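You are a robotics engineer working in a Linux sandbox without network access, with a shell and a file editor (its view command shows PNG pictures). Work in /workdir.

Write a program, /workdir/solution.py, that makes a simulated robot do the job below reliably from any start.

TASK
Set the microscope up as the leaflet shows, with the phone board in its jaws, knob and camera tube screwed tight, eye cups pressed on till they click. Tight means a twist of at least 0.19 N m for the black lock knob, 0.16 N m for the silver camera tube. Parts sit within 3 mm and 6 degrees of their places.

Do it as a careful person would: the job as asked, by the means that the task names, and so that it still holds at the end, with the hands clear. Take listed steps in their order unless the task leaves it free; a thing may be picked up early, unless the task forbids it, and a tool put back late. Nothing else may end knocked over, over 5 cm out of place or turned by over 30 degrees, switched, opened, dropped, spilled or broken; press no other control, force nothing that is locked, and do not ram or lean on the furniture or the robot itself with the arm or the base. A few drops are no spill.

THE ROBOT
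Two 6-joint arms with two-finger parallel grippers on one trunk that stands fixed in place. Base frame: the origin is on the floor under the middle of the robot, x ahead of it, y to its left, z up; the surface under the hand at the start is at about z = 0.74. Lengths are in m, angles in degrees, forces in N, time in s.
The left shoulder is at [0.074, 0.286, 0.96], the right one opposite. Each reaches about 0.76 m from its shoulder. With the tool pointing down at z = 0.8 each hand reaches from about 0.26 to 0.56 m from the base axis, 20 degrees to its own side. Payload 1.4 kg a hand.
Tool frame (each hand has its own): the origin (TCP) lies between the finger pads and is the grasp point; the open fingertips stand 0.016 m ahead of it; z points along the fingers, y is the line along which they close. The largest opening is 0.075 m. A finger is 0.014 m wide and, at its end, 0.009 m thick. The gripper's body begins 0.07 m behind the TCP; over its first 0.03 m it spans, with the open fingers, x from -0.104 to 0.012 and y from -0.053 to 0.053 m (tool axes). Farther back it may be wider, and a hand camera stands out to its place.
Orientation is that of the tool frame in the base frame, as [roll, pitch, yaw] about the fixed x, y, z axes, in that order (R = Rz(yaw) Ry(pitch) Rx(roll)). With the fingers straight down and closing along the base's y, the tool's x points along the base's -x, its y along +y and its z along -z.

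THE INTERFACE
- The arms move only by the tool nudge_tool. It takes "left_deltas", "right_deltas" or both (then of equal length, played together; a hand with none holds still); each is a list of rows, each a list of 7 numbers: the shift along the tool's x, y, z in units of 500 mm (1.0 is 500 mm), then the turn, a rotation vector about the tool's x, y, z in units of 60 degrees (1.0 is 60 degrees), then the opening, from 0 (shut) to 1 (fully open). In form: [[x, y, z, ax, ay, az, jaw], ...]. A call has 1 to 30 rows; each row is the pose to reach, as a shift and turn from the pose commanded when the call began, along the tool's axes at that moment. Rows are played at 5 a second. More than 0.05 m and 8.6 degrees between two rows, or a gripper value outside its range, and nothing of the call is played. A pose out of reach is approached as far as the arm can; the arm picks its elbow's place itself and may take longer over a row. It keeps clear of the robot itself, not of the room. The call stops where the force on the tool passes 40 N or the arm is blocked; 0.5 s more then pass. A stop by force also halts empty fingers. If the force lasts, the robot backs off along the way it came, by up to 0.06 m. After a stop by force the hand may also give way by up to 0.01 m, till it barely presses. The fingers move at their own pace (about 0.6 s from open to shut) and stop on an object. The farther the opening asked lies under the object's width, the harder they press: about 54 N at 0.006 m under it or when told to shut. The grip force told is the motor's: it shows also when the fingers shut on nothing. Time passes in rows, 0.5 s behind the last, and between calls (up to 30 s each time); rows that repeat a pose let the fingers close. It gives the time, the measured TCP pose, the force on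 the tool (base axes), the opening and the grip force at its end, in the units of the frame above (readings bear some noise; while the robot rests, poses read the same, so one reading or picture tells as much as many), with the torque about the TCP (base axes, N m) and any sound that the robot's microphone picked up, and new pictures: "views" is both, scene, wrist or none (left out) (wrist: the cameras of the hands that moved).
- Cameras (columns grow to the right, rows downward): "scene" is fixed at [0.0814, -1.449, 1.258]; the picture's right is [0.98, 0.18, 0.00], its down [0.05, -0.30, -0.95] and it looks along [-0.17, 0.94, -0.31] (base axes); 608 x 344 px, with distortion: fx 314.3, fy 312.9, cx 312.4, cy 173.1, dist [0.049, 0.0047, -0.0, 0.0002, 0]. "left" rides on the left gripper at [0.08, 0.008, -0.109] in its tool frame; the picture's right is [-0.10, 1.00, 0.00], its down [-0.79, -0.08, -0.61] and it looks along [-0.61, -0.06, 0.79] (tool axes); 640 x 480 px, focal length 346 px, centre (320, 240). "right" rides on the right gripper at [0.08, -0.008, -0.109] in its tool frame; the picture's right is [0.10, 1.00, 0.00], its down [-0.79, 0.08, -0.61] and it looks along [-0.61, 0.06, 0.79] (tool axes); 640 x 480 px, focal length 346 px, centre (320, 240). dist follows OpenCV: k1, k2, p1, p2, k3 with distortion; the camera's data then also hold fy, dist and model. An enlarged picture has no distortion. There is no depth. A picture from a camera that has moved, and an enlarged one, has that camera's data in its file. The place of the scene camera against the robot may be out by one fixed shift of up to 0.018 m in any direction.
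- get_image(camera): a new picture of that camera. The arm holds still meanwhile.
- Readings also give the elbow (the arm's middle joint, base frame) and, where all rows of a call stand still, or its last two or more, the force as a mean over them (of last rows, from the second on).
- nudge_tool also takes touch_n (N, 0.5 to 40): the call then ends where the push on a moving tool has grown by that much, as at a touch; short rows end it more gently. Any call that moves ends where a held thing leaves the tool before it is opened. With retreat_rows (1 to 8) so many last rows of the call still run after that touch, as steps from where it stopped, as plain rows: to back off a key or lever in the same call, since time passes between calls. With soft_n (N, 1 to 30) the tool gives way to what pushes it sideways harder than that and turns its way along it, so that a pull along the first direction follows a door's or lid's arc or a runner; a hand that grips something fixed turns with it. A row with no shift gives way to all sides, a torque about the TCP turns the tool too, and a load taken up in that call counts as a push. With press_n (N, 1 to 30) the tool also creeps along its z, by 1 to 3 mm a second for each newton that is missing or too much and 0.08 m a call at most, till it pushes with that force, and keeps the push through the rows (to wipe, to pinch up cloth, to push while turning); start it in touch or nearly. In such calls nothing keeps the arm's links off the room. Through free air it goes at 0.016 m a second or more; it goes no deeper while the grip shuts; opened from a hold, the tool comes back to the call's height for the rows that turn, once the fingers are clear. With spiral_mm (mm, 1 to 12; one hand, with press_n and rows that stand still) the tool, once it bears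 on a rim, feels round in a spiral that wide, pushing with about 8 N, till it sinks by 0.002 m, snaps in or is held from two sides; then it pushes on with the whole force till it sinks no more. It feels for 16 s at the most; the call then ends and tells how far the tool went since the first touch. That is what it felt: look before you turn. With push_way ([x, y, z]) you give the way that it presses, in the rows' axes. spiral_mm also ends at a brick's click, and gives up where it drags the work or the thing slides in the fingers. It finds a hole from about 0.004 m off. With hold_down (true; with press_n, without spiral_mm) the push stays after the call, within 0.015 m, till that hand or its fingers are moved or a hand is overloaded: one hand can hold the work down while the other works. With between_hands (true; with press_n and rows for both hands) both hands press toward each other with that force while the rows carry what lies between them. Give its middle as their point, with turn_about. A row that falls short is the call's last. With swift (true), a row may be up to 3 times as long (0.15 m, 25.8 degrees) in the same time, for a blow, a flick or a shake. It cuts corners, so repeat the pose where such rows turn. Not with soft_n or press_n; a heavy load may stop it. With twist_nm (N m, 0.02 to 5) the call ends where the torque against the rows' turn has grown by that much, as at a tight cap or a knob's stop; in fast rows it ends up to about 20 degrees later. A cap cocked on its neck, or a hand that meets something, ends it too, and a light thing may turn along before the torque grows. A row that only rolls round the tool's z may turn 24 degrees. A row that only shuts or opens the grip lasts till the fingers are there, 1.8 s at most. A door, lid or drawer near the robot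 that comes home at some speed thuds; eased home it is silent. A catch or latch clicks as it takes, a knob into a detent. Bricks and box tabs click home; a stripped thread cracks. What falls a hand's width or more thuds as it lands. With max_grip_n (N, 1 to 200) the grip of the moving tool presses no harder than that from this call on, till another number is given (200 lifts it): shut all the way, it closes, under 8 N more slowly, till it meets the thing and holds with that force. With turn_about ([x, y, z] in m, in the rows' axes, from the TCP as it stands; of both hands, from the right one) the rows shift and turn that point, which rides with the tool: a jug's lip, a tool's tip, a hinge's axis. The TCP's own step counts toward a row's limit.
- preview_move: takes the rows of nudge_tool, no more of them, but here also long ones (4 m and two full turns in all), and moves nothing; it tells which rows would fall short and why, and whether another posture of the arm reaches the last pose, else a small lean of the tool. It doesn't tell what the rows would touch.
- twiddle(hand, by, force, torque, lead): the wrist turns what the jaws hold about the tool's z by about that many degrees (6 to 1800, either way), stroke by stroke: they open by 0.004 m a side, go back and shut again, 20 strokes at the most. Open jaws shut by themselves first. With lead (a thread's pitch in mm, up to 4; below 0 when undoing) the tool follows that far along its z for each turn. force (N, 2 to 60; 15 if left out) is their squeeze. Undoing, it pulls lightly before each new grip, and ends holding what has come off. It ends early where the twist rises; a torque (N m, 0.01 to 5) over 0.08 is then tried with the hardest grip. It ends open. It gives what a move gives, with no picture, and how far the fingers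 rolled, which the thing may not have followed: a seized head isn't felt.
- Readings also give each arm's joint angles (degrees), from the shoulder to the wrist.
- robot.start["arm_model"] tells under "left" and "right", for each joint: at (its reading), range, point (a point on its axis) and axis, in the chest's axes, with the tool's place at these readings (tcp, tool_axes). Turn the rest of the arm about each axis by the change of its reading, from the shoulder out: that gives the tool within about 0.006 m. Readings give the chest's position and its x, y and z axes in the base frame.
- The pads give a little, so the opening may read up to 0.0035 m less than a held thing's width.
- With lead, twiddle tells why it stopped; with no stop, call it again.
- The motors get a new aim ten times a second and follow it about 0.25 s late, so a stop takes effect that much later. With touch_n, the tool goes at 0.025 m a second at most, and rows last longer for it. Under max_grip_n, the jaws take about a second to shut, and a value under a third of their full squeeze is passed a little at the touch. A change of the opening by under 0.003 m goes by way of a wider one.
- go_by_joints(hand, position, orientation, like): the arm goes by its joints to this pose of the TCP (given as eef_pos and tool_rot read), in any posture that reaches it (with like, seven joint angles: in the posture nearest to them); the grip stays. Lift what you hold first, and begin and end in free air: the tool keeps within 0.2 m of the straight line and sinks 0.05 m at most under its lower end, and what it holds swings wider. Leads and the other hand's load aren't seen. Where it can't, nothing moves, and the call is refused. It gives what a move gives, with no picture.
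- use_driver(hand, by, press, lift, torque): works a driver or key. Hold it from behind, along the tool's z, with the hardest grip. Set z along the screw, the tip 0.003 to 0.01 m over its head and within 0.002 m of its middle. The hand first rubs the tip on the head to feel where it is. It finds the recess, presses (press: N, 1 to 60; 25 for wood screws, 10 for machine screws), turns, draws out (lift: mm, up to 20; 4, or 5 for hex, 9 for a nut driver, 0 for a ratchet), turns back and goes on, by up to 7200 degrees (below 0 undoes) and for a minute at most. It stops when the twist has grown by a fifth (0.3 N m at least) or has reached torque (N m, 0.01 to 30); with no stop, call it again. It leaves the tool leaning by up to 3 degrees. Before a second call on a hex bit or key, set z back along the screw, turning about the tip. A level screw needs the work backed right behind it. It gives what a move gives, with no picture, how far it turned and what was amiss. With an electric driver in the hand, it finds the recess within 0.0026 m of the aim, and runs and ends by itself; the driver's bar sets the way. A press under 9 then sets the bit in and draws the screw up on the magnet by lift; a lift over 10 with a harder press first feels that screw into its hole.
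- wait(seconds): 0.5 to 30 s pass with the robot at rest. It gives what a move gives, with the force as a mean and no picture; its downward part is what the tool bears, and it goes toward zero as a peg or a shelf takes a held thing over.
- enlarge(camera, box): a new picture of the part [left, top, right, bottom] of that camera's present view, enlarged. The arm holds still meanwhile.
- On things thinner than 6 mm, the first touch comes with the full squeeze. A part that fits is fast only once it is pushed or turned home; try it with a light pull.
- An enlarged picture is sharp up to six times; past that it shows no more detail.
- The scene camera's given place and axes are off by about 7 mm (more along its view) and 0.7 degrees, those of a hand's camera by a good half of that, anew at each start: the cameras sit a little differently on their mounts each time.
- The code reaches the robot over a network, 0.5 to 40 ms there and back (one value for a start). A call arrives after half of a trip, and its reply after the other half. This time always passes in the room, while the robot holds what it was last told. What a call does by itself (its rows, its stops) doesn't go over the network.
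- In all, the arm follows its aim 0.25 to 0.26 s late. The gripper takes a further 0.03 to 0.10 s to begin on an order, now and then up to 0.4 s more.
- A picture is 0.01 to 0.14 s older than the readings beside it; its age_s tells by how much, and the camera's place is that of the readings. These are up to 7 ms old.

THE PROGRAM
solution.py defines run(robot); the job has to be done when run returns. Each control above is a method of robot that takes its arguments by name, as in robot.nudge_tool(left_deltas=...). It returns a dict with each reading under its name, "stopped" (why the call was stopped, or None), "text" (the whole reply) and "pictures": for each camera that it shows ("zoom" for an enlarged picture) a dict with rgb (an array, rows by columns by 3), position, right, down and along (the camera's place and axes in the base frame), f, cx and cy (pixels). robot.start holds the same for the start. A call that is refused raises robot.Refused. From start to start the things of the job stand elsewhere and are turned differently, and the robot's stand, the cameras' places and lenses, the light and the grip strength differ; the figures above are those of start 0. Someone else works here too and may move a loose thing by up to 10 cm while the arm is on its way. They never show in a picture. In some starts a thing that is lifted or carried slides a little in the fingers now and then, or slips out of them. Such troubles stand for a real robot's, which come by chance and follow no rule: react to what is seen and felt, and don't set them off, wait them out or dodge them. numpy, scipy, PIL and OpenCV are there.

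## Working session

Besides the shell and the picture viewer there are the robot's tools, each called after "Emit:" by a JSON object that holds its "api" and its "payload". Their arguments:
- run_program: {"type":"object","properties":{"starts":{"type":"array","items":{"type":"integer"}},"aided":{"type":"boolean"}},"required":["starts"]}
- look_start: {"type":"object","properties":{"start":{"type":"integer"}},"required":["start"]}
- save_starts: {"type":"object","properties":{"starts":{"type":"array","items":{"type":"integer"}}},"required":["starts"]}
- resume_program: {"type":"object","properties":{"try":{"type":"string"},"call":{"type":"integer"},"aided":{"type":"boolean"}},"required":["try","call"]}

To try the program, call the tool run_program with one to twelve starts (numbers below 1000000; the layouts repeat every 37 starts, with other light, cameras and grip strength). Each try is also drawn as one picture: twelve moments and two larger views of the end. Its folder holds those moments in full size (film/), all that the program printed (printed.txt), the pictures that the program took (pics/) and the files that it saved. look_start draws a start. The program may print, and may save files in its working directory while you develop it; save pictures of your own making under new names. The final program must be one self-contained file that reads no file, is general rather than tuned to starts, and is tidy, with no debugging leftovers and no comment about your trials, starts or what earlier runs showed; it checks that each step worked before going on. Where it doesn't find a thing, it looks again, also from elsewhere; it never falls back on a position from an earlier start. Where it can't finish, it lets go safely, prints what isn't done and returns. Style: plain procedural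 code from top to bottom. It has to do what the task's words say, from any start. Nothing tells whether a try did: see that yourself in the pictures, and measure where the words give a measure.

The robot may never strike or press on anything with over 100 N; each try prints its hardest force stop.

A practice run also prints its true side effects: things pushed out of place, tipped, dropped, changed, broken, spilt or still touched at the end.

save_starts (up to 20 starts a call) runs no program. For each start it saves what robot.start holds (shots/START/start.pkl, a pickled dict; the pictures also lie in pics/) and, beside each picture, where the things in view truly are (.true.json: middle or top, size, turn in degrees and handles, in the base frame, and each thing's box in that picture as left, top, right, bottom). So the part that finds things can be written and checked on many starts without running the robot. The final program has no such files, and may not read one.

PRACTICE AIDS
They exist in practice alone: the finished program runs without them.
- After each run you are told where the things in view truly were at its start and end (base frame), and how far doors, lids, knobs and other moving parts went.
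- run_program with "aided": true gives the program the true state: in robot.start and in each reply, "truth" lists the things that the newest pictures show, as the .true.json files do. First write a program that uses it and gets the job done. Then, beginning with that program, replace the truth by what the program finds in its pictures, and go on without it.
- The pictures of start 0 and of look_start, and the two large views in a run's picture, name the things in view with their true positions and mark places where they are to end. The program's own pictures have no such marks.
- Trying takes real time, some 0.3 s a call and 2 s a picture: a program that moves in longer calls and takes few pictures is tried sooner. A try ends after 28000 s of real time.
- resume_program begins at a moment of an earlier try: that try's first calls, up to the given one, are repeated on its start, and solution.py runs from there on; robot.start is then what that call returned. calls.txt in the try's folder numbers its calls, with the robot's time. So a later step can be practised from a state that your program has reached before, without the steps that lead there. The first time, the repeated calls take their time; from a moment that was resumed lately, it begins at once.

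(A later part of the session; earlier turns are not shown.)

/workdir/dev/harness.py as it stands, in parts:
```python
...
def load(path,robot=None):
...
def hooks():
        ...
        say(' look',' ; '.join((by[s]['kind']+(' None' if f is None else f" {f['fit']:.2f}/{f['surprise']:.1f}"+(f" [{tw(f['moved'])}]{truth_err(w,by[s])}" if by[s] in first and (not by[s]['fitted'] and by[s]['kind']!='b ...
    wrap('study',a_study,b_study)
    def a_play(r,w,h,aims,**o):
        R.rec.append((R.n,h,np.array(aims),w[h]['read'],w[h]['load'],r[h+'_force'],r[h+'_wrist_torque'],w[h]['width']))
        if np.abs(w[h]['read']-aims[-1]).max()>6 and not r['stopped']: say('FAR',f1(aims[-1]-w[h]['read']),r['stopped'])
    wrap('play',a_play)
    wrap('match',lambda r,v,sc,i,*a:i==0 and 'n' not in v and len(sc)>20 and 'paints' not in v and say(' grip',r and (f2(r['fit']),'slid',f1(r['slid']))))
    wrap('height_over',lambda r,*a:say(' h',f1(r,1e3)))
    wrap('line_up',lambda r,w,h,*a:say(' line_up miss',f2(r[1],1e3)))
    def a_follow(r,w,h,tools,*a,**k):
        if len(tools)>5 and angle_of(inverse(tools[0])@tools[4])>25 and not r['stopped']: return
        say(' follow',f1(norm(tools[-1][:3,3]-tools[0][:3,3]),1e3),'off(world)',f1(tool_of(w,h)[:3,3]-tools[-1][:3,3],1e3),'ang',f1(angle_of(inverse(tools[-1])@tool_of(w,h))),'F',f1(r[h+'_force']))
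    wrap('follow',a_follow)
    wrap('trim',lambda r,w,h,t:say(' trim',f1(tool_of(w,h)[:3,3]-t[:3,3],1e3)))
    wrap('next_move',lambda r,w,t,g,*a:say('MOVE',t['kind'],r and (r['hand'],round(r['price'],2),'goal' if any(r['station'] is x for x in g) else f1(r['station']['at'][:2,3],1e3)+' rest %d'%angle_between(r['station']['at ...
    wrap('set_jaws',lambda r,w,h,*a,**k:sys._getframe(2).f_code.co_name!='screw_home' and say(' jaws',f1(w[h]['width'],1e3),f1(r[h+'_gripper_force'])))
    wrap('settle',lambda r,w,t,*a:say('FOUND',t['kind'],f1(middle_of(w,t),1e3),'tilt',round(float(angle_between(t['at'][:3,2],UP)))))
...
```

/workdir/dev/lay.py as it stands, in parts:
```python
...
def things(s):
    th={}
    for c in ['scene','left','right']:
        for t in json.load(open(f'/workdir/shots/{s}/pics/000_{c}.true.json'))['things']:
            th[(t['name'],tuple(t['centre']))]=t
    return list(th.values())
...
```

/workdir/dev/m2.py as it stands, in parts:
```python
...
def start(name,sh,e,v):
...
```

```bash
cd /workdir && cat src/40_fit.py && cat tmp/t24.py tmp/t10.py dev/ev.py dev/lib.py
```

```text
# ----------------------------------------------------------------------------------------------
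# Seeing: the shapes' edges are laid over a picture and pulled onto the edges found there
# ----------------------------------------------------------------------------------------------

def make_view(picture, camera):
    """A picture with its camera's pose. Colours are kept as brightness and two colour differences."""
    rgb = picture["rgb"].astype(np.float32)
    return {"rgb": picture["rgb"], "tones": cv2.GaussianBlur(tones_of(rgb), (0, 0), 0.7), "camera": camera,
            "f": float(picture["f"]), "centre": np.array([picture["cx"], picture["cy"]], float) - 0.5,
            "size": np.array(rgb.shape[1::-1])}


def tones_of(rgb):
    mix = np.array([[0.333, 0.6, -0.35], [0.334, -0.6, -0.35], [0.333, 0.0, 0.7]], np.float32)
    return (np.sqrt(rgb + 6) * 20).astype(np.float32) @ mix


def project(view, local):
    return local[..., :2] / np.maximum(local[..., 2:], 1e-3) * view["f"] + view["centre"]


def rays_of(view, pixels):
    return np.concatenate([(pixels - view["centre"]) / view["f"], np.ones(pixels.shape[:-1] + (1,))], -1)


def in_frame(view, pixels, border=3):
    (x, y), (width, height) = np.moveaxis(pixels, -1, 0), view["size"] - 1
    return np.minimum(np.minimum(x, width - x), np.minimum(y, height - y)) >= border


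def sample(image, pixels):
    flat = pixels.reshape(len(pixels), -1, 2).astype(np.float32)
    values = cv2.remap(image, flat, None, cv2.INTER_LINEAR, borderMode=cv2.BORDER_REPLICATE)
    return values.reshape(pixels.shape[:-1] + image.shape[2:])


def cast(scene, rays):
    """Depth, paint, normal and owner of what each ray meets first; scene lists (shape, pose in the camera)."""
    depth, paint = np.full(len(rays), np.inf), np.full(len(rays), PAINT["table"])
    normal, owner = np.zeros((len(rays), 3)), np.full(len(rays), -1)
    ways = unit(rays)
    for index, (shape, at) in enumerate(scene):
        middle = apply(at, shape["middle"])
        near = np.flatnonzero(middle @ middle - np.maximum(ways @ middle, 0) ** 2 < shape["radius"] ** 2)
        if not len(near):
            continue
        corners, normals = apply(at, shape["points"])[shape["faces"]], shape["normals"] @ at[:3, :3].T
        offsets = (normals * corners[:, 0]).sum(1)
        front = np.flatnonzero(offsets < 0)
        walls = np.cross(corners[front], np.roll(corners[front], -1, 1)).astype(np.float32)
        some = rays[near].astype(np.float32)
        inside = some @ walls[:, 0].T <= 0
        for k in (1, 2, 3):
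            inside &= some @ walls[:, k].T <= 0
        ray, face = np.nonzero(inside)
        ray, face = near[ray], front[face]
        hit = offsets[face] / np.minimum((rays[ray] * normals[face]).sum(1), -1e-9)
        np.minimum.at(depth, ray, hit)
        first = hit == depth[ray]
        ray, face = ray[first], face[first]
        paint[ray], normal[ray], owner[ray] = shape["paints"][face], normals[face], index
    return depth, paint, normal, owner


def outline(view, scene, index, most=350):
    """Points along the visible edges of one member of the scene, with the change of colour due across them."""
    shape, at = scene[index]
    points = apply(at, shape["points"])
    front = ((shape["normals"] @ at[:3, :3].T) * points[shape["faces"][:, 0]]).sum(1) < 0
    a, b = front[shape["sides"]].T
    ends = points[shape["edges"]]
    flat = project(view, ends)
    outside = ((flat < 0).all(1) | (flat > view["size"]).all(1)).any(1)
    edges = np.flatnonzero(((a != b) | (a & shape["sharp"])) & (ends[..., 2] > 0.02).all(1) & ~outside)
    lengths = np.minimum(norm(flat[edges, 1] - flat[edges, 0]), 900)
    if lengths.sum() < 12:
        return None
    run = np.cumsum(lengths)
    gap = max(2.0, run[-1] / (2.5 * most))
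    marks = np.arange(0.7, run[-1], gap)
    which = np.searchsorted(run, marks)
    edges, part = edges[which], 1 - (run[which] - marks) / lengths[which]
    local = ends[edges, 0] + part[:, None] * (ends[edges, 1] - ends[edges, 0])
    pixels = project(view, local)
    across = unit(flat[edges, 1] - flat[edges, 0])[:, ::-1] * [1, -1]
    keep = in_frame(view, pixels)
    if keep.sum() < 6:
        return None
    edges, part, local, pixels, across = (v[keep] for v in (edges, part, local, pixels, across))
    wide = 2 + 0.0015 * view["f"] / np.maximum(local[:, 2:], 0.05)
    probes = np.stack([pixels, pixels - 1.2 * across, pixels + 1.2 * across, pixels - wide * across, pixels + wide * across])
    depth, paint, normal, owner = (v.reshape(5, len(pixels), *v.shape[1:])
                                   for v in cast(scene, rays_of(view, probes).reshape(-1, 3)))
    clear = depth[0] > local[:, 2] - 0.0006
    seam = (paint[1] == paint[2]) & ((normal[1] * normal[2]).sum(1) > 0.93) & \
        (np.abs(np.minimum(depth[1], 9) - np.minimum(depth[2], 9)) < 0.004)
    hidden = ((owner != index) & (depth < local[:, 2] - 0.002))[1:].any(0)
    if shape["paints"][0] == PAINT["hand"]:
        hidden |= (owner[1] == owner[2]) | (apply(inverse(at), local)[:, 2] < -0.045)
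    else:
        hidden |= (paint[1:] == PAINT["hand"]).any(0) & np.isin(paint[1:3], (PAINT["black"], PAINT["hand"])).all(0)
    keep = clear & ~seam & ~hidden & (owner[1:3] == index).any(0)
    if keep.sum() < 6:
        return None
    tones = tones_of(PALETTE)
    return {"points": apply(inverse(at), local[keep]), "pixels": pixels[keep], "across": across[keep],
            "change": (tones[paint[2]] - tones[paint[1]])[keep], "edges": edges[keep], "part": part[keep],
            "border": (owner[1] != owner[2])[keep], "length": keep.sum() * gap,
            "shown": keep.sum() / (keep | (hidden & ~seam)).sum() * in_frame(view, project(view, points), 0).mean()}


def edge_strength(slopes, change):
    """How well slopes of colour across an edge agree with the change that is due there."""
    due = norm(change)[:, None]
    along = (slopes * unit(change)[:, None]).sum(-1)
    size = norm(slopes)
    return np.where(due > 45, np.maximum(along, 0) * np.clip(along / (size + 1e-6), 0, 1), size)


def find_edges(view, line, reach):
    """For each outline point, the three best edges within reach across it: their offsets and their worth."""
    steps = np.arange(-reach - 2, reach + 3.0)
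    along = line["across"][:, ::-1] * [1, -1]
    spots = line["pixels"][:, None] + steps[:, None] * line["across"][:, None]
    profile = sum(sample(view["tones"], spots + k * along[:, None]) for k in (-1.5, 0, 1.5)) / 3
    strength = edge_strength((profile[:, 2:] - profile[:, :-2]) / 2, line["change"])
    before, peak, after = strength[:, :-2], strength[:, 1:-1], strength[:, 2:]
    offsets = steps[2:-2] + 0.5 * (after - before) / np.maximum(2 * peak - before - after, 1e-6)
    enough = np.maximum(0.06 * norm(line["change"]), 2.5)[:, None]
    worth = np.where((peak > before) & (peak >= after) & (peak > 0.9) & in_frame(view, spots[:, 2:-2], 1),
                     peak ** 2 / (peak ** 2 + enough ** 2), 0)
    best = np.argsort(-worth, 1)[:, :3]
    return np.clip(np.take_along_axis(offsets, best, 1), -99, 99), np.take_along_axis(worth, best, 1)


def find_shift(view, line, reach, doubt):
    """The shift of the whole outline that meets the most edges, told in the form of find_edges."""
    step = max(2, int(reach / 12))
    slopes = cv2.GaussianBlur(view["tones"], (0, 0), 0.6 * step)
    right, down = (cv2.Sobel(slopes, -1, *order, scale=step / 8) for order in ((1, 0), (0, 1)))
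    grid = np.arange(-(reach // step), reach // step + 1) * step
    shifts = np.stack(np.meshgrid(grid, grid), -1).reshape(-1, 2)
    few = slice(None, None, len(line["pixels"]) // 120 + 1)
    spots, across, change = line["pixels"][few, None] + shifts, line["across"][few, None], line["change"][few]
    strength = edge_strength(sample(right, spots) * across[..., :1] + sample(down, spots) * across[..., 1:], change)
    enough = np.maximum(0.1 * norm(change), 3)[:, None]
    met = np.where(in_frame(view, spots), strength / (strength + enough), 0.15)
    score = np.average(met, 0, sureness(change)) - 0.01 * (norm(shifts) / doubt) ** 2
    return (line["across"] @ shifts[score.argmax()])[:, None], np.ones((len(line["pixels"]), 1))


def sureness(change):
    """Edges between two colours are sure to show; those between faces of one colour may not."""
    return np.clip(norm(change) / 90, 0.3, 1)


def edge_slopes(view, line, at):
    """How the outline's points move across their edges for a small motion of the thing in its own axes."""
    local = apply(at, line["points"])
    pull = np.c_[line["across"], -(line["across"] * local[:, :2]).sum(1) / local[:, 2]] * view["f"] / local[:, 2:]
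    own = pull @ at[:3, :3]
    return np.c_[own, np.cross(line["points"], own)]


def edge_misses(view, line, at, found, scale):
    """Each outline point's miss in pixels to the edge that suits it best, and the weight of that pair."""
    moved = ((project(view, apply(at, line["points"])) - line["pixels"]) * line["across"]).sum(1)
    misses = found[0] - moved[:, None]
    weights = found[1] / (1 + (misses / scale) ** 2) ** 2
    pick = weights.argmax(1)[:, None]
    return np.take_along_axis(misses, pick, 1)[:, 0], np.take_along_axis(weights, pick, 1)[:, 0]


def match(view, scene, index, spread, most=200):
    """Fits one member of the scene, whose pose is known to within spread, to the picture's edges."""
    shape, start = scene[index]
    scene, at, prior = list(scene), start, np.linalg.inv(spread)
    line = outline(view, scene, index, most // 2)
    if line is None:
        return None
    slopes = edge_slopes(view, line, at)
    doubt = np.sqrt(np.percentile(((slopes @ spread) * slopes).sum(1), 80))
    grain = np.hypot(0.7, 0.00025 * view["f"] / max(apply(at, shape["middle"])[2], 0.05))
    stages = [(0, 6)] * int(doubt > 2.5 * grain) + [(18, 8)] * int(doubt > 10 * grain) + \
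        [(8, 4)] * int(doubt > 1.5 * grain) + [(4, 2), (2.5, 1.2)]
    for reach, scale in stages:
        found = find_edges(view, line, round(reach * grain)) if reach else \
            find_shift(view, line, int(min(3 * doubt, 130)), doubt)
        for _ in range(4):
            miss, weight = edge_misses(view, line, at, found, scale * grain)
            slopes = edge_slopes(view, line, at)
            trust = weight * min(1, 70 / len(miss)) / (0.6 * scale * grain) ** 2
            information, pull = slopes.T @ (slopes * trust[:, None]), slopes.T @ (trust * miss)
            step = np.linalg.solve(information + prior, pull - prior @ to_twist(inverse(start) @ at))
            at = at @ from_twist(step)
        scene[index] = shape, at
        line = outline(view, scene, index, most)
        if line is None:
            return None
    weight = edge_misses(view, line, at, find_edges(view, line, round(2.5 * grain)), 2 * grain)[1]
    moved = to_twist(inverse(start) @ at)
    softer = np.linalg.inv(np.eye(6) + information @ model_spread(shape, at))
    tempered = np.linalg.solve(softer @ information + prior, softer @ (information + prior) @ moved)
    slid = norm(project(view, apply(at, line["points"])) - project(view, apply(start, line["points"]))).mean()
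    return {"at": at, "information": softer @ information, "moved": tempered, "surprise": np.sqrt(tempered @ prior @ tempered),
            "fit": np.average(weight, weights=sureness(line["change"])), "shown": line["shown"],
            "length": line["length"], "slid": slid}


def model_spread(shape, at):
    """How far a fit is out because the shape is not quite the thing's; its distance, told by its size, is out most."""
    middle = apply(at, shape["middle"])
    spread = np.diag([0.0001 ** 2] * 3 + [(0.00025 / shape["radius"]) ** 2] * 3)
    spread[:3, :3] += np.outer(middle, middle) * (0.0004 / shape["radius"]) ** 2
    to_own = adjoint(inverse(at) @ pose(None, middle))
    return to_own @ spread @ to_own.T
import sys; sys.path.insert(0,'/workdir/dev')
from ev import *
def shade(view,shape,at):
    corners = project(view, apply(at, shape["points"]))
    pixels = np.stack(np.meshgrid(*map(np.arange, corners.min(0)//1, corners.max(0)+1, [1.0] * 2)), -1)
    depth,paint,normal,_=cast([(shape, at)], rays_of(view,pixels).reshape(-1, 3))
    ok=cv2.erode(np.uint8((paint==shape['main'])&np.isfinite(depth)).reshape(pixels.shape[:2]),None,iterations=2).ravel()>0
    N=cv2.GaussianBlur(np.float32(normal@view['camera'][:3,:3].T).reshape(*pixels.shape[:2],3),(0,0),1.1).reshape(-1,3)[ok]
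    b=sample(view['tones'],pixels)[...,0].ravel()[ok]
    if ok.sum()<30: return 0,0
    b=b-b.mean(); N=N-N.mean(0); c=np.linalg.solve(N.T@N+np.eye(3)*.01*len(b),N.T@b)
    return (N[:,2]@b)/(norm(N[:,2])*norm(b)+1e-6), np.sqrt(max(1-((b-N@c)**2).sum()/(b@b),0))
for run in sys.argv[1:]:
    views,w=load_search(run); w1=load(f'/workdir/tmp/w{run.split("start")[1]}.pkl')[1]; T=aligned(w1,truths(run))
    for t,u in zip(w['things'],w1['things']):
        if t['kind']!='jaw' and t['lost']: t.update(at=u['at'],lost=u['lost'])
    log=[]; j=G['judge']; cm=G['colour_match']; cur=[]
    def cc(view,shape,at):
        r=cm(view,shape,at); cur.append((r[0],*shade(view,shape,at),r[1])); return r
    G['colour_match']=cc
    def jj(w,views,kind,at,*a):
        cur.clear(); r=j(w,views,kind,at,*a); c=np.array(cur)
        log.append((r[0],apply(r[1],shape_of(kind)['middle']),angle_between(r[1][:3,2],UP),np.average(c[:,:3],0,c[:,3]**2+1e-6))); return r
    G['judge']=jj; G['search'](w,views,['jaw'],BENCH); G['judge']=j; G['colour_match']=cm
    for u in [u for u in T if u['kind']=='jaw']:
        print(run[9:],'true',u['tilt'],' | '.join(f"{l[2]:.0f}: {f2(l[0])} {f2(l[3])}".replace('0.','.') for l in sorted(log,key=lambda l:-l[0]) if norm(l[1]-u['centre'])<.02)[:150])
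import sys; sys.path.insert(0,'/workdir/dev')
from ev import *
args=sys.argv[1:]; kinds=PARTS
if not args[0][0].isdigit(): kinds=tuple(args.pop(0).split(','))
for run in args:
    views,w=load_search(run); w1=load(f'/workdir/runs/{run}/s0.pkl')[1]; T=aligned(w1,truths(run))
    if kinds is not PARTS:
        for t,u in zip(w['things'],w1['things']):
            if t['kind'] in PARTS+('stand',) and t['kind'] not in kinds and t['lost']: t.update(at=u['at'],lost=u['lost'])
    log=[]; j=G['judge']
    def jj(w,views,kind,at,*a):
        r=j(w,views,kind,at,*a); m=apply(r[1],shape_of(kind)['middle'])
        log.append((kind,r[0],m,angle_between(r[1][:3,2],UP))); return r
    G['judge']=jj; t0=time.time()
    found=G['search'](w,views,kinds,BENCH); G['judge']=j; t1=time.time()
    if kinds is PARTS: review(w,views,found); w['floor']=TABLE; pickle.dump((49,w),open(f'/workdir/tmp/w{run.split("start")[1]}.pkl','wb'))
    s=''
    for kind in set(kinds)-{'arm','body'}:
        U=[u for u in T if u['kind']==kind]; L=[l for l in log if l[0]==kind]
        good=lambda l,u:norm(l[2]-u['centre'])<.015 and abs(l[3]-u['tilt'])<10
        tr=[max([l[1] for l in L if good(l,u)]+[0]) for u in U]
        fa=max([l for l in L if not any(good(l,u) for u in U) and (len(U)>(kind in PAIRS) or any(norm(l[2]-u['centre'])<.02 for u in U))]+[(0,0,np.zeros(3),0)],key=lambda l:l[1])
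        if min(tr+[1])<.45 or fa[1]>.75*min(tr+[1]): s+=f" {kind} {'/'.join(f'{x:.2f}'[1:] for x in tr)}|{f'{fa[1]:.2f}'[1:]}"+(f"@{fa[2][0]:.2f},{fa[2][1]:.2f},{fa[3]:.0f}" if fa[1]>.25 else '')
    print(run.split('start')[1],f'{t1-t0:.0f}s',report(w,truths(run)).replace('LOST carton',''),'||',s,flush=True)
"""ev.py RUN.. : survey result against truth"""
import sys; sys.path.insert(0,'/workdir/dev')
from harness import *
import lay,glob
def truths(run):
    s=int(run.split('start')[1])%37
    T=list(lay.things(s)) if s<20 else []
    for t in pickle.load(open(f'/workdir/runs/{run}/truth.pkl','rb')).values():
        if not any(u['name']==t['name'] and norm(np.array(u['centre'])-t['centre'])<.02 for u in T): T.append(t)
    return T
NAME2=dict(NAME,**{'label feeder':'box','microscope carton':'carton','board stand':'stand'})
def aligned(w,T):
    P=[(middle_of(w,t)[:2],np.array(u['centre'][:2])) for t in present(w) for u in T if NAME2.get(u['name'])==t['kind'] and t['kind'] not in BYSTANDERS and norm(middle_of(w,t)-u['centre'])<.04]
    a,b=(np.array(v)@[1,1j] for v in zip(*P)); r=((a-a.mean())*np.conj(b-b.mean())).sum(); r/=abs(r)
    out=[]
    for u in T:
        z=(complex(*u['centre'][:2])-b.mean())*r+a.mean()
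        out.append(dict(u,kind=NAME2.get(u['name']),centre=np.array([z.real,z.imag,u['centre'][2]]),yaw=u['yaw']+np.degrees(np.angle(r))+180*(u['name']=='brown board jaw')))
    return out
def load_search(run):
    views,w=pickle.load(open(sorted(glob.glob(f'/workdir/runs/{run}/search*.pkl'),key=os.path.getmtime)[0],'rb'))
    for t in w['things']: t['shape']=shape_of(t['kind'])
    for v in views: v['tones']=cv2.GaussianBlur(tones_of(v['rgb'].astype(np.float32)),(0,0),.7)
    return views,w
def report(w,T):
    out=[]; T=aligned(w,T)
    for t in w['things']:
        if t['lost']: out.append('LOST '+t['kind']); continue
        U=[u for u in T if NAME2.get(u['name'])==t['kind']]
        if not U: continue
        u=min(U,key=lambda u:norm(middle_of(w,t)-u['centre'])); d=middle_of(w,t)-u['centre']
        n=KINDS[t['kind']][1] if t['kind'] not in('carton','tray') else 2
        dy=(heading(t['at'])-u['yaw']+180/n)%(360/n)-180/n
        tilt=angle_between(t['at'][:3,2],UP)
        if norm(d)>(.008 if not u['tilt'] else .03) or abs(tilt-u['tilt'])>6 or (abs(dy)>6 and n<=2 and not u['tilt']): out.append(f"{t['kind']}{'?' if len(U)<1+(t['kind'] in PAIRS) and norm(d)>.04 else ''} d {f1(d,1e3)} dyaw {dy:.0f} tilt {tilt:.0f}/{u['tilt']} at {f1(middle_of(w,t)[:2],1e3)}")
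    return '; '.join(out)
if __name__=='__main__':
    for run in sys.argv[1:]:
        run=run.rstrip('/').split('/')[-1]
        try: n,w=load(f'/workdir/runs/{run}/s0.pkl')
        except FileNotFoundError: print(run,'no state'); continue
        print(run,report(w,truths(run)))
import os; os.environ["OMP_NUM_THREADS"]="1"; os.environ["OPENBLAS_NUM_THREADS"]="1"
import glob, pickle, sys, json, time
for _f in sorted(glob.glob('/workdir/src/[0-9]*.py')): exec(compile(open(_f).read(), _f, 'exec'))
np.set_printoptions(precision=4,suppress=True,linewidth=170)
def campose(p):
    R=np.array([p['right'],p['down'],p['along']]).T; u,_,v=np.linalg.svd(R); return pose(u@v,p['position'])
def tool_r(r,h): return pose(Rotation.from_euler('xyz',r[h+'_tool_rot'],degrees=True).as_matrix(),r[h+'_eef_pos'])
def draw(view,scene,idx=None,gam=.65,up=1,col=None):
    im=(255*(view['rgb']/255.)**gam).astype(np.uint8)[:,:,::-1].copy()
    if up!=1: im=cv2.resize(im,None,fx=up,fy=up,interpolation=cv2.INTER_CUBIC)
    for i in (range(len(scene)) if idx is None else idx):
        l=outline(view,scene,i,600)
        if l is None: continue
        for p in l['pixels']:
            x,y=np.round((p+.5)*up-.5).astype(int); im[y,x]=col or (255,0,255)
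            if up>1 or True: im[y,min(x+1,im.shape[1]-1)]=col or (255,0,255)
    return im
def tile(ims,cols,w=None,name='a',flip=True):
    out=[]
    for im in ims:
        lab=None
        if isinstance(im,tuple): lab,im=im
        if flip: im=im[::-1,::-1]
        im=cv2.resize(im,(w,w*3//4),interpolation=cv2.INTER_AREA) if w else im.copy()
        if lab is not None: cv2.putText(im,str(lab),(2,14),0,.5,(0,0,255),1)
        out.append(im)
    while len(out)%cols: out.append(out[0]*0)
    cv2.imwrite(f'/workdir/tmp/{name}.png',np.vstack([np.hstack(out[i:i+cols]) for i in range(0,len(out),cols)]))
def rectify(view,plane,xr,yr,res=4,grid=10):
    xs=np.arange(xr[0],xr[1],1/res); ys=np.arange(yr[1],yr[0],-1/res)
    P=np.stack(list(np.meshgrid(xs,ys))+[np.zeros((len(ys),len(xs)))],-1)*MM
    px=project(view,apply(inverse(view['camera'])@plane,P)).astype(np.float32)
    im=cv2.remap((255*(view['rgb']/255.)**.6).astype(np.uint8)[:,:,::-1].copy(),px,None,cv2.INTER_CUBIC)
    o=im.copy()
    for x in range(int(np.ceil(xr[0]/grid))*grid,xr[1],grid):
        u=int(round((x-xr[0])*res)); cv2.line(o,(u,0),(u,im.shape[0]),(255,255,255),1); cv2.putText(im,str(x),(u+1,10),0,.33,(0,0,255),1)
    for y in range(int(np.ceil(yr[0]/grid))*grid,yr[1],grid):
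        v=int(round((yr[1]-y)*res)); cv2.line(o,(0,v),(im.shape[1],v),(255,255,255),1); cv2.putText(im,str(y),(1,v-1),0,.33,(0,0,255),1)
    return cv2.addWeighted(im,.75,o,.25,0)
def edge_terms(view,line,at,found,scale):
    return (*edge_misses(view,line,at,found,scale),edge_slopes(view,line,at),None)

class Mock:
    Refused=KeyError
def load_log(run):
    log,X,tr=pickle.load(open(f'/workdir/runs/{run}/log.pkl','rb'))
    s=int(run.split('start')[1]); R=Mock(); R.start=pickle.load(open(f'/workdir/shots/{s}/start.pkl','rb'))
    views=[]
    for e in log:
        if e['tag'] not in('survey','cal'): continue
        v=make_view(e['p'],None); v.update(hand=e['h'],width=e['w'],q=joints_for(e['h'],e['tool']),tag=e['tag']); views.append(v)
    th={}
    for e in log:
        for t in e['truth']: th[(t['name'],tuple(t['centre']))]=t
    import lay
    for t in lay.things(s): th[(t['name'],tuple(t['centre']))]=t
    return R,views,list(th.values())
NAME={'microscope base':'base','white stage plate':'plate','spot lamp':'lamp','brown board jaw':'jaw','green phone board':'board','square column':'column','black spacer sleeve':'sleeve','blue focus arm':'arm','binocular body':'body','eyepiece':'eyepiece','red eyepiece camera':'camera','black lock knob':'knob','rubber eye cup':'cup','silver camera tube':'tube','packing insert':'tray'}
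def tpose(t): return shift(*t['centre'])@turn('z',t['yaw'])@shift(*-shape_of(NAME[t['name']])['middle'])
def true_views(run):
    R,views,tr=load_log(run)
    for v,c in zip(views,pickle.load(open(f'/workdir/tmp/cams_{run}.pkl','rb'))): v['camera']=c
    return views,tr
def best_views(views,p,n=3):
    def sc(v):
        l=apply(inverse(v['camera']),p); px=project(v,l)
        return (l[2]<0)*99+(not(in_frame(v,px,25) and (px[1]<185 or (abs(px[0]-318)<65 and px[1]<330))))*9+l[2]
    return sorted(views,key=sc)[:n]
```

```bash
cd /workdir && cat dev/lay.py && python - <<'E'
import sys; sys.path.insert(0,'dev')
import lay, numpy as np
for s in range(20):
    T=lay.things(s)
    tray=[t for t in T if t['name']=='packing insert']
    print(s,'tray',np.round(tray[0]['centre'][:2],2) if tray else None,' '.join(f"{t['name'].split()[-1]}({t['centre'][0]:.2f},{t['centre'][1]:.2f},z{(t['centre'][2]-.74)*1e3:.0f},t{t['tilt']})" for t in T if t['name'] in('spot lamp','brown board jaw')))
E
```

```text
import pickle, json, numpy as np, cv2
def things(s):
    th={}
    for c in ['scene','left','right']:
        for t in json.load(open(f'/workdir/shots/{s}/pics/000_{c}.true.json'))['things']:
            th[(t['name'],tuple(t['centre']))]=t
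    return list(th.values())
if __name__=='__main__':
    ims=[]
    ab={'microscope base':'BASE','white stage plate':'pl','spot lamp':'L','brown board jaw':'j','green phone board':'b','square column':'C','black spacer sleeve':'s','blue focus arm':'A','binocular body':'B','eyepiece':'e','red eyepiece camera':'r','black lock knob':'k','rubber eye cup':'c','silver camera tube':'t'}
    for s in range(20):
        im=np.full((215,380,3),255,np.uint8)
        P=lambda x,y:(int(190-y*300),int(230-x*300))
        for sy in (.3,-.3): cv2.circle(im,P(.06,sy),int(.5*300),(220,220,220),1)
        for t in things(s):
            if t['tilt'] not in (0,90) or (t['tilt']==90 and t['name']!='spot lamp') or abs(t['foot_top_z'][0]-.74)>.001 and t['name']!='green phone board': print(s,t['name'],t['centre'],t['tilt'],t['foot_top_z'])
            sx,sy=t['size'][:2]
            if t['name']=='spot lamp': sx,sy=.03,.03
            a=np.radians(t['yaw']);R=np.array([[np.cos(a),-np.sin(a)],[np.sin(a),np.cos(a)]])
            c=np.array(t['centre'][:2])
            pts=np.array([P(*(c+R@[i*sx/2,j*sy/2])) for i,j in((1,1),(1,-1),(-1,-1),(-1,1))])
            cv2.polylines(im,[pts],True,(200,100,0),1)
            if t['name'] in('microscope base','blue focus arm','binocular body'): cv2.line(im,P(*c),P(*(c+R@[0,sy/2])),(0,0,255),1)
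            cv2.putText(im,ab[t['name']],(P(*c)[0]-4,P(*c)[1]+4),0,.4,(0,0,0),1)
        cv2.putText(im,str(s),(2,15),0,.6,(0,0,255),1);cv2.rectangle(im,(0,0),(379,214),(0,0,0),1)
        ims.append(im)
    cv2.imwrite('tmp/a.png',np.vstack([np.hstack(ims[i:i+4]) for i in range(0,20,4)]))
0 tray None lamp(0.51,0.25,z9,t90) jaw(0.25,-0.19,z13,t0) lamp(0.33,0.32,z9,t90)
1 tray None jaw(0.41,-0.04,z13,t0) lamp(0.70,0.11,z9,t90) jaw(0.50,0.28,z13,t0) lamp(0.58,0.09,z19,t52)
2 tray None jaw(0.28,0.43,z13,t0) lamp(0.52,0.14,z9,t90) jaw(0.50,-0.01,z13,t0) lamp(0.61,0.25,z9,t90)
3 tray None jaw(0.42,0.07,z13,t0) lamp(0.35,0.48,z9,t90) jaw(0.55,0.07,z10,t90) lamp(0.29,0.27,z9,t90)
4 tray None lamp(0.50,0.03,z9,t90) jaw(0.52,0.13,z13,t0) lamp(0.58,-0.04,z9,t90)
5 tray None jaw(0.34,0.38,z13,t0) lamp(0.62,0.21,z9,t90) jaw(0.56,0.12,z10,t90) lamp(0.56,0.05,z9,t90)
6 tray None lamp(0.39,0.02,z9,t90) lamp(0.49,-0.11,z9,t90)
7 tray None jaw(0.36,0.26,z13,t180) lamp(0.43,0.28,z9,t68) jaw(0.54,0.34,z13,t0) lamp(0.37,-0.02,z9,t90)
8 tray None jaw(0.30,0.40,z13,t0) jaw(0.37,0.47,z13,t0) lamp(0.27,0.13,z9,t90)
9 tray None jaw(0.61,0.04,z13,t0) lamp(0.55,0.33,z9,t90) jaw(0.61,-0.12,z13,t0) lamp(0.58,-0.07,z9,t90)
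10 tray None jaw(0.47,0.36,z10,t41) jaw(0.27,0.03,z10,t90) lamp(0.53,-0.05,z9,t90)
11 tray None jaw(0.30,0.32,z13,t0) lamp(0.39,0.33,z9,t90) jaw(0.30,0.40,z13,t0) lamp(0.48,0.36,z9,t90)
12 tray None jaw(0.41,0.39,z19,t0) lamp(0.58,0.29,z9,t90) jaw(0.58,0.19,z13,t0) lamp(0.61,0.42,z9,t90)
13 tray None jaw(0.31,0.25,z15,t28) lamp(0.21,-0.03,z9,t68) jaw(0.27,0.33,z13,t0) lamp(0.49,0.11,z9,t90)
14 tray None jaw(0.22,0.09,z10,t90) lamp(0.53,0.23,z9,t68) jaw(0.23,-0.01,z10,t90) lamp(0.60,-0.20,z9,t90)
15 tray None lamp(0.48,0.19,z9,t90) jaw(0.45,-0.07,z13,t0) lamp(0.50,0.08,z9,t90)
16 tray None jaw(0.38,0.43,z13,t0) lamp(0.42,0.41,z9,t90) jaw(0.31,0.20,z25,t0)
17 tray None jaw(0.32,0.08,z13,t0) lamp(0.56,0.06,z9,t90) jaw(0.35,0.44,z13,t0) lamp(0.63,-0.01,z9,t90)
18 tray None jaw(0.30,0.40,z13,t0) lamp(0.45,0.42,z9,t90) jaw(0.41,0.37,z13,t0) lamp(0.60,-0.02,z9,t90)
19 tray None jaw(0.50,0.18,z18,t35) lamp(0.45,0.34,z9,t90) jaw(0.57,0.07,z13,t0) lamp(0.56,-0.05,z9,t90)
```

```bash
cd /workdir && (time python tmp/t10.py 034_start0 034_start3 034_start4 034_start5) > tmp/o1.txt 2>&1 & cd /workdir && (python tmp/t10.py 034_start7 034_start9 034_start10) > tmp/o2.txt 2>&1; wait; cat /workdir/tmp/o1.txt /workdir/tmp/o2.txt; ls /workdir/runs | tail -30; ls /workdir/tmp/w*.pkl
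```

```text
0 43s box d 3.4 7.3 -1.5 dyaw 1 tilt 0/0 at 416.3 592.0; jaw? d 26.8 568.2 0.6 dyaw -46 tilt 0/0 at 277.7 380.7 ||  jaw .70|.62@0.25,-0.19,40
3 33s  ||  lamp .60/.49|.46@0.37,0.49,92
4 31s jaw? d -310.2 20.7 -0.2 dyaw 158 tilt 178/0 at 203.1 158.5 || 
5 33s  ||  jaw .80/.67|.64@0.34,0.37,85

real	2m57.378s
user	2m52.836s
sys	0m0.828s
7 47s  ||  jaw .61/.71|.54@0.36,0.28,96
9 31s  ||  column .67|.53@0.72,-0.64,1 jaw .72/.69|.57@0.60,-0.14,38
10 29s jaw d -0.2 0.9 -0.7 dyaw -0 tilt 50/41 at 457.6 359.4; lamp? d -320.9 350.7 -0.3 dyaw 19 tilt 90/90 at 203.9 302.9 ||  column .63|.48@0.73,-0.57,0 jaw .59/.73|.51@0.26,0.02,47
032_start2
033_start2
034_start0
034_start1
034_start10
034_start3
034_start4
034_start5
034_start6
034_start7
034_start8
034_start9
035_start0
035_start3
035_start5
035_start7
036_start2
037_start3
038_start1
038_start11
038_start12
038_start13
038_start14
038_start15
038_start16
038_start17
038_start18
038_start19
038_start6
038_start8
/workdir/tmp/w0.pkl
/workdir/tmp/w1.pkl
/workdir/tmp/w10.pkl
/workdir/tmp/w11.pkl
/workdir/tmp/w12.pkl
/workdir/tmp/w13.pkl
/workdir/tmp/w14.pkl
/workdir/tmp/w15.pkl
/workdir/tmp/w16.pkl
/workdir/tmp/w17.pkl
/workdir/tmp/w18.pkl
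/workdir/tmp/w19.pkl
/workdir/tmp/w3.pkl
/workdir/tmp/w4.pkl
/workdir/tmp/w5.pkl
/workdir/tmp/w6.pkl
/workdir/tmp/w7.pkl
/workdir/tmp/w8.pkl
/workdir/tmp/w9.pkl
```

```bash
cd /workdir && cat dev/lg.py; for r in 035_start0 035_start3 035_start5 035_start7; do echo == $r; grep -E "line_up| h |STATE|MOVE|PRINT" runs/$r/log.txt | sed -E 's/^\[([0-9]+) [0-9]+s\]/\1/; s/ line_up miss/m/' | awk '{ if ($2=="m") printf "[%s m%s",$1,$3; else if ($2=="h") printf " h%s",$3; else if ($2=="MOVE") printf "\n%s %s %s %s %s %s %s ",$1,$3,$4,$6,$7,$8,$9; else printf "\n%s",$0 }' | cut -c1-330; echo; done; python - <<'E'
import pickle
s=pickle.load(open('/workdir/shots/0/start.pkl','rb'))
for j in s['arm_model']['left']['joints'] if 'joints' in s['arm_model']['left'] else s['arm_model']['left'].items(): print(j)
E
```

```text
"""lg.py RUN [from_call] [to_call] : compact log"""
import sys,re
L=open(f'/workdir/runs/{sys.argv[1]}/log.txt').read().split('\n'); a=int(sys.argv[2]) if len(sys.argv)>2 else 0; b=int(sys.argv[3]) if len(sys.argv)>3 else 1e9
out=[];last=None;n=0
for l in L:
    m=re.match(r'\[(\d+) (\d+)s\] +(.*)',l)
    if m: n=int(m[1]); t=m[3].replace('np.float64','').replace("'",'')
    if not a<=n<=b: continue
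    if not m: out.append(l[:200]); continue
    k=t.split(' ')[0]
    if k in('twist','h','trim','line_up','jaws','grip') and out: 
        out[-1]+=(' '+t.split(' ',1)[1] if k==last and k in('twist','h') else ' | '+t)
    else: out.append(f'{n} {t[:200]}')
    last=k
print('\n'.join(out))
== 035_start0

49 STATE s0 missing []
49 plate ('right', [(0, 1, 207), (1, 
49 PRINT Trying again: the arm found no free way.
49 plate ('right', [(0, 1, 207), (1, 
49 PRINT Trying again: the arm found no free way.
49 plate ('right', [(0, 1, 207), (1, 
49 PRINT Trying again: the arm found no free way.
49 plate ('right', [(0, 1, 209), (1, 
57 plate ('right', [(1, 1, 230)], 'tilt', 
57 PRINT Trying again: the arm found no free way.
    G['do_step'](w,*step); dump(w,f's{i+1}'); say(f'STATE s{i+1} after',step[0])

== 035_start3

47 STATE s0 missing []
47 plate ('right', [(0, 1, 206), (1, 
53 plate ('right', [(1, 1, 230)], 'tilt', [63 m2.52 h3.4[75 m1.49 h-0.7 h-0.7
80 STATE s1 after plate
80 jaw ('right', [(0, 1, 199), (24, 
87 jaw ('right', [(24, 1, 960), (24, 
94 jaw ('right', [(0, 1, 208), (2, 
100 jaw ('right', [(2, 1, 960)], 'tilt', [106 m0.30 h-0.3 h-0.3 h-0.4
112 jaw ('left', [(0, 0, 407), (196, 
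122 jaw ('left', [(196, 0, 960), (196, [126 m0.27 h10.6[133 m0.16 h10.2[144 m1.85 h10.7[153 m0.41 h10.2[162 m0.63 h10.5[171 m0.63 h9.9[182 m1.18 h10.3
185 PRINT Trying again: the jaw did not go in.
185 jaw ('left', [(198, 0, 960), (198, [191 m0.26 h10.9[200 m0.28 h10.2[207 m0.44 h10.5[219 m1.54 h10.4[223 m0.38 h10.5[232 m0.23 h9.9[239 m0.22 h10.4
242 PRINT Trying again: the jaw did not go in.
242 jaw ('left', [(201, 0, 960), (201, [245 m0.29 h10.5[252 m0.30 h9.8[259 m0.59 h10.4[269 m0.46 h10.2[280 m1.37 h10.2[292 m3.00 h11.6[303 m1.52 h11.9
306 PRINT Trying again: the jaw did not go in.
306 jaw ('left', [(200, 0, 960), (200, [312 m0.34 h9.8[318 m0.40 h8.5[324 m0.53 h8.9[329 m0.43 h8.8[340 m2.11 h8.7[351 m0.27 h8.5[359 m0.37 h0.4 h0.4 h0.4
365 jaw ('left', [(0, 0, 217), (1, 
372 jaw ('left', [(1, 0, 960)], 'tilt', [376 m0.43 h0.3 h0.3 h0.2
382 STATE s2 after jaw
382 board ('right', [(0, 1, 455), (1, 
393 board ('right', [(1, 1, 480)], 'tilt', [402 m0.55 h-0.3 h-0.3 h-0.5
408 STATE s3 after board
408 lamp ('left', [(0, 0, 284), (60, 
417 lamp None     
417 lamp None     
417 lamp None     
417 lamp None     
417 lamp None     
417 lamp None     
417 lamp None     
417 PRINT Trying again: no way was found to bring the lamp to its place.
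    G['do_step'](w,*step); dump(w,f's{i+1}'); say(f'STATE s{i+1} after',step[0])

== 035_start5

47 STATE s0 missing []
47 plate ('right', [(0, 1, 206), (1, 
53 plate ('right', [(1, 1, 230)], 'tilt', [63 m1.39 h-0.4 h-0.4
68 STATE s1 after plate
68 jaw ('left', [(0, 0, 451), (1, 
75 PRINT Trying again: the arm found no free way.
75 jaw ('left', [(0, 0, 451), (1, 
81 PRINT Trying again: the arm found no free way.
81 jaw ('left', [(0, 0, 451), (1, 
87 PRINT Trying again: the arm found no free way.
87 jaw ('left', [(0, 0, 451), (1, 
93 PRINT Trying again: the arm found no free way.
    G['do_step'](w,*step); dump(w,f's{i+1}'); say(f'STATE s{i+1} after',step[0])

== 035_start7

47 STATE s0 missing []
47 plate ('right', [(0, 1, 206), (1, 
53 plate ('right', [(1, 1, 230)], 'tilt', [62 m0.61 h0.5 h0.5
67 STATE s1 after plate
67 jaw ('left', [(0, 0, 213), (1, 
77 jaw ('left', [(1, 0, 960)], 'tilt', [87 m1.48 h-0.9 h-0.9 h-1.1
93 jaw None     
93 jaw None     
93 jaw None     
93 jaw None     
93 jaw None     
93 jaw None     
93 jaw None     
93 PRINT Trying again: no way was found to bring the jaw to its place.
    G['do_step'](w,*step); dump(w,f's{i+1}'); say(f'STATE s{i+1} after',step[0])

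('at', [44.89, 17.93, 0.0, 87.3, 74.3, 90.56, 44.34])
('range', [[-148.0, 173.0], [-88.0, 118.0], [0.0, 0.0], [2.0, 175.0], [-88.0, 88.0], [2.0, 178.0], [-118.0, 118.0]])
('point', [[0.06, 0.3, -0.0409], [0.0742, 0.2859, 0.0], [0.0742, 0.2859, 0.0], [0.1317, 0.2285, 0.2512], [0.3103, 0.0505, 0.2447], [0.3388, 0.0223, 0.171], [0.3112, 0.0502, 0.1354]])
('axis', [[0.0, 0.0, -1.0], [0.7058, 0.7084, 0.0], [0.0, 0.0, 0.0], [0.7058, 0.7084, 0.0], [0.7058, 0.7084, 0.0], [0.7084, -0.7058, 0.0082], [-0.0127, -0.0011, 0.9999]])
('slides', [False, False, False, False, False, False, False])
('tcp', [0.2689, 0.0507, 0.0039])
('tool_axes', [[-0.9999, 0.0097, -0.0127], [0.0096, 1.0, 0.0013], [0.0127, 0.0011, -0.9999]])
```

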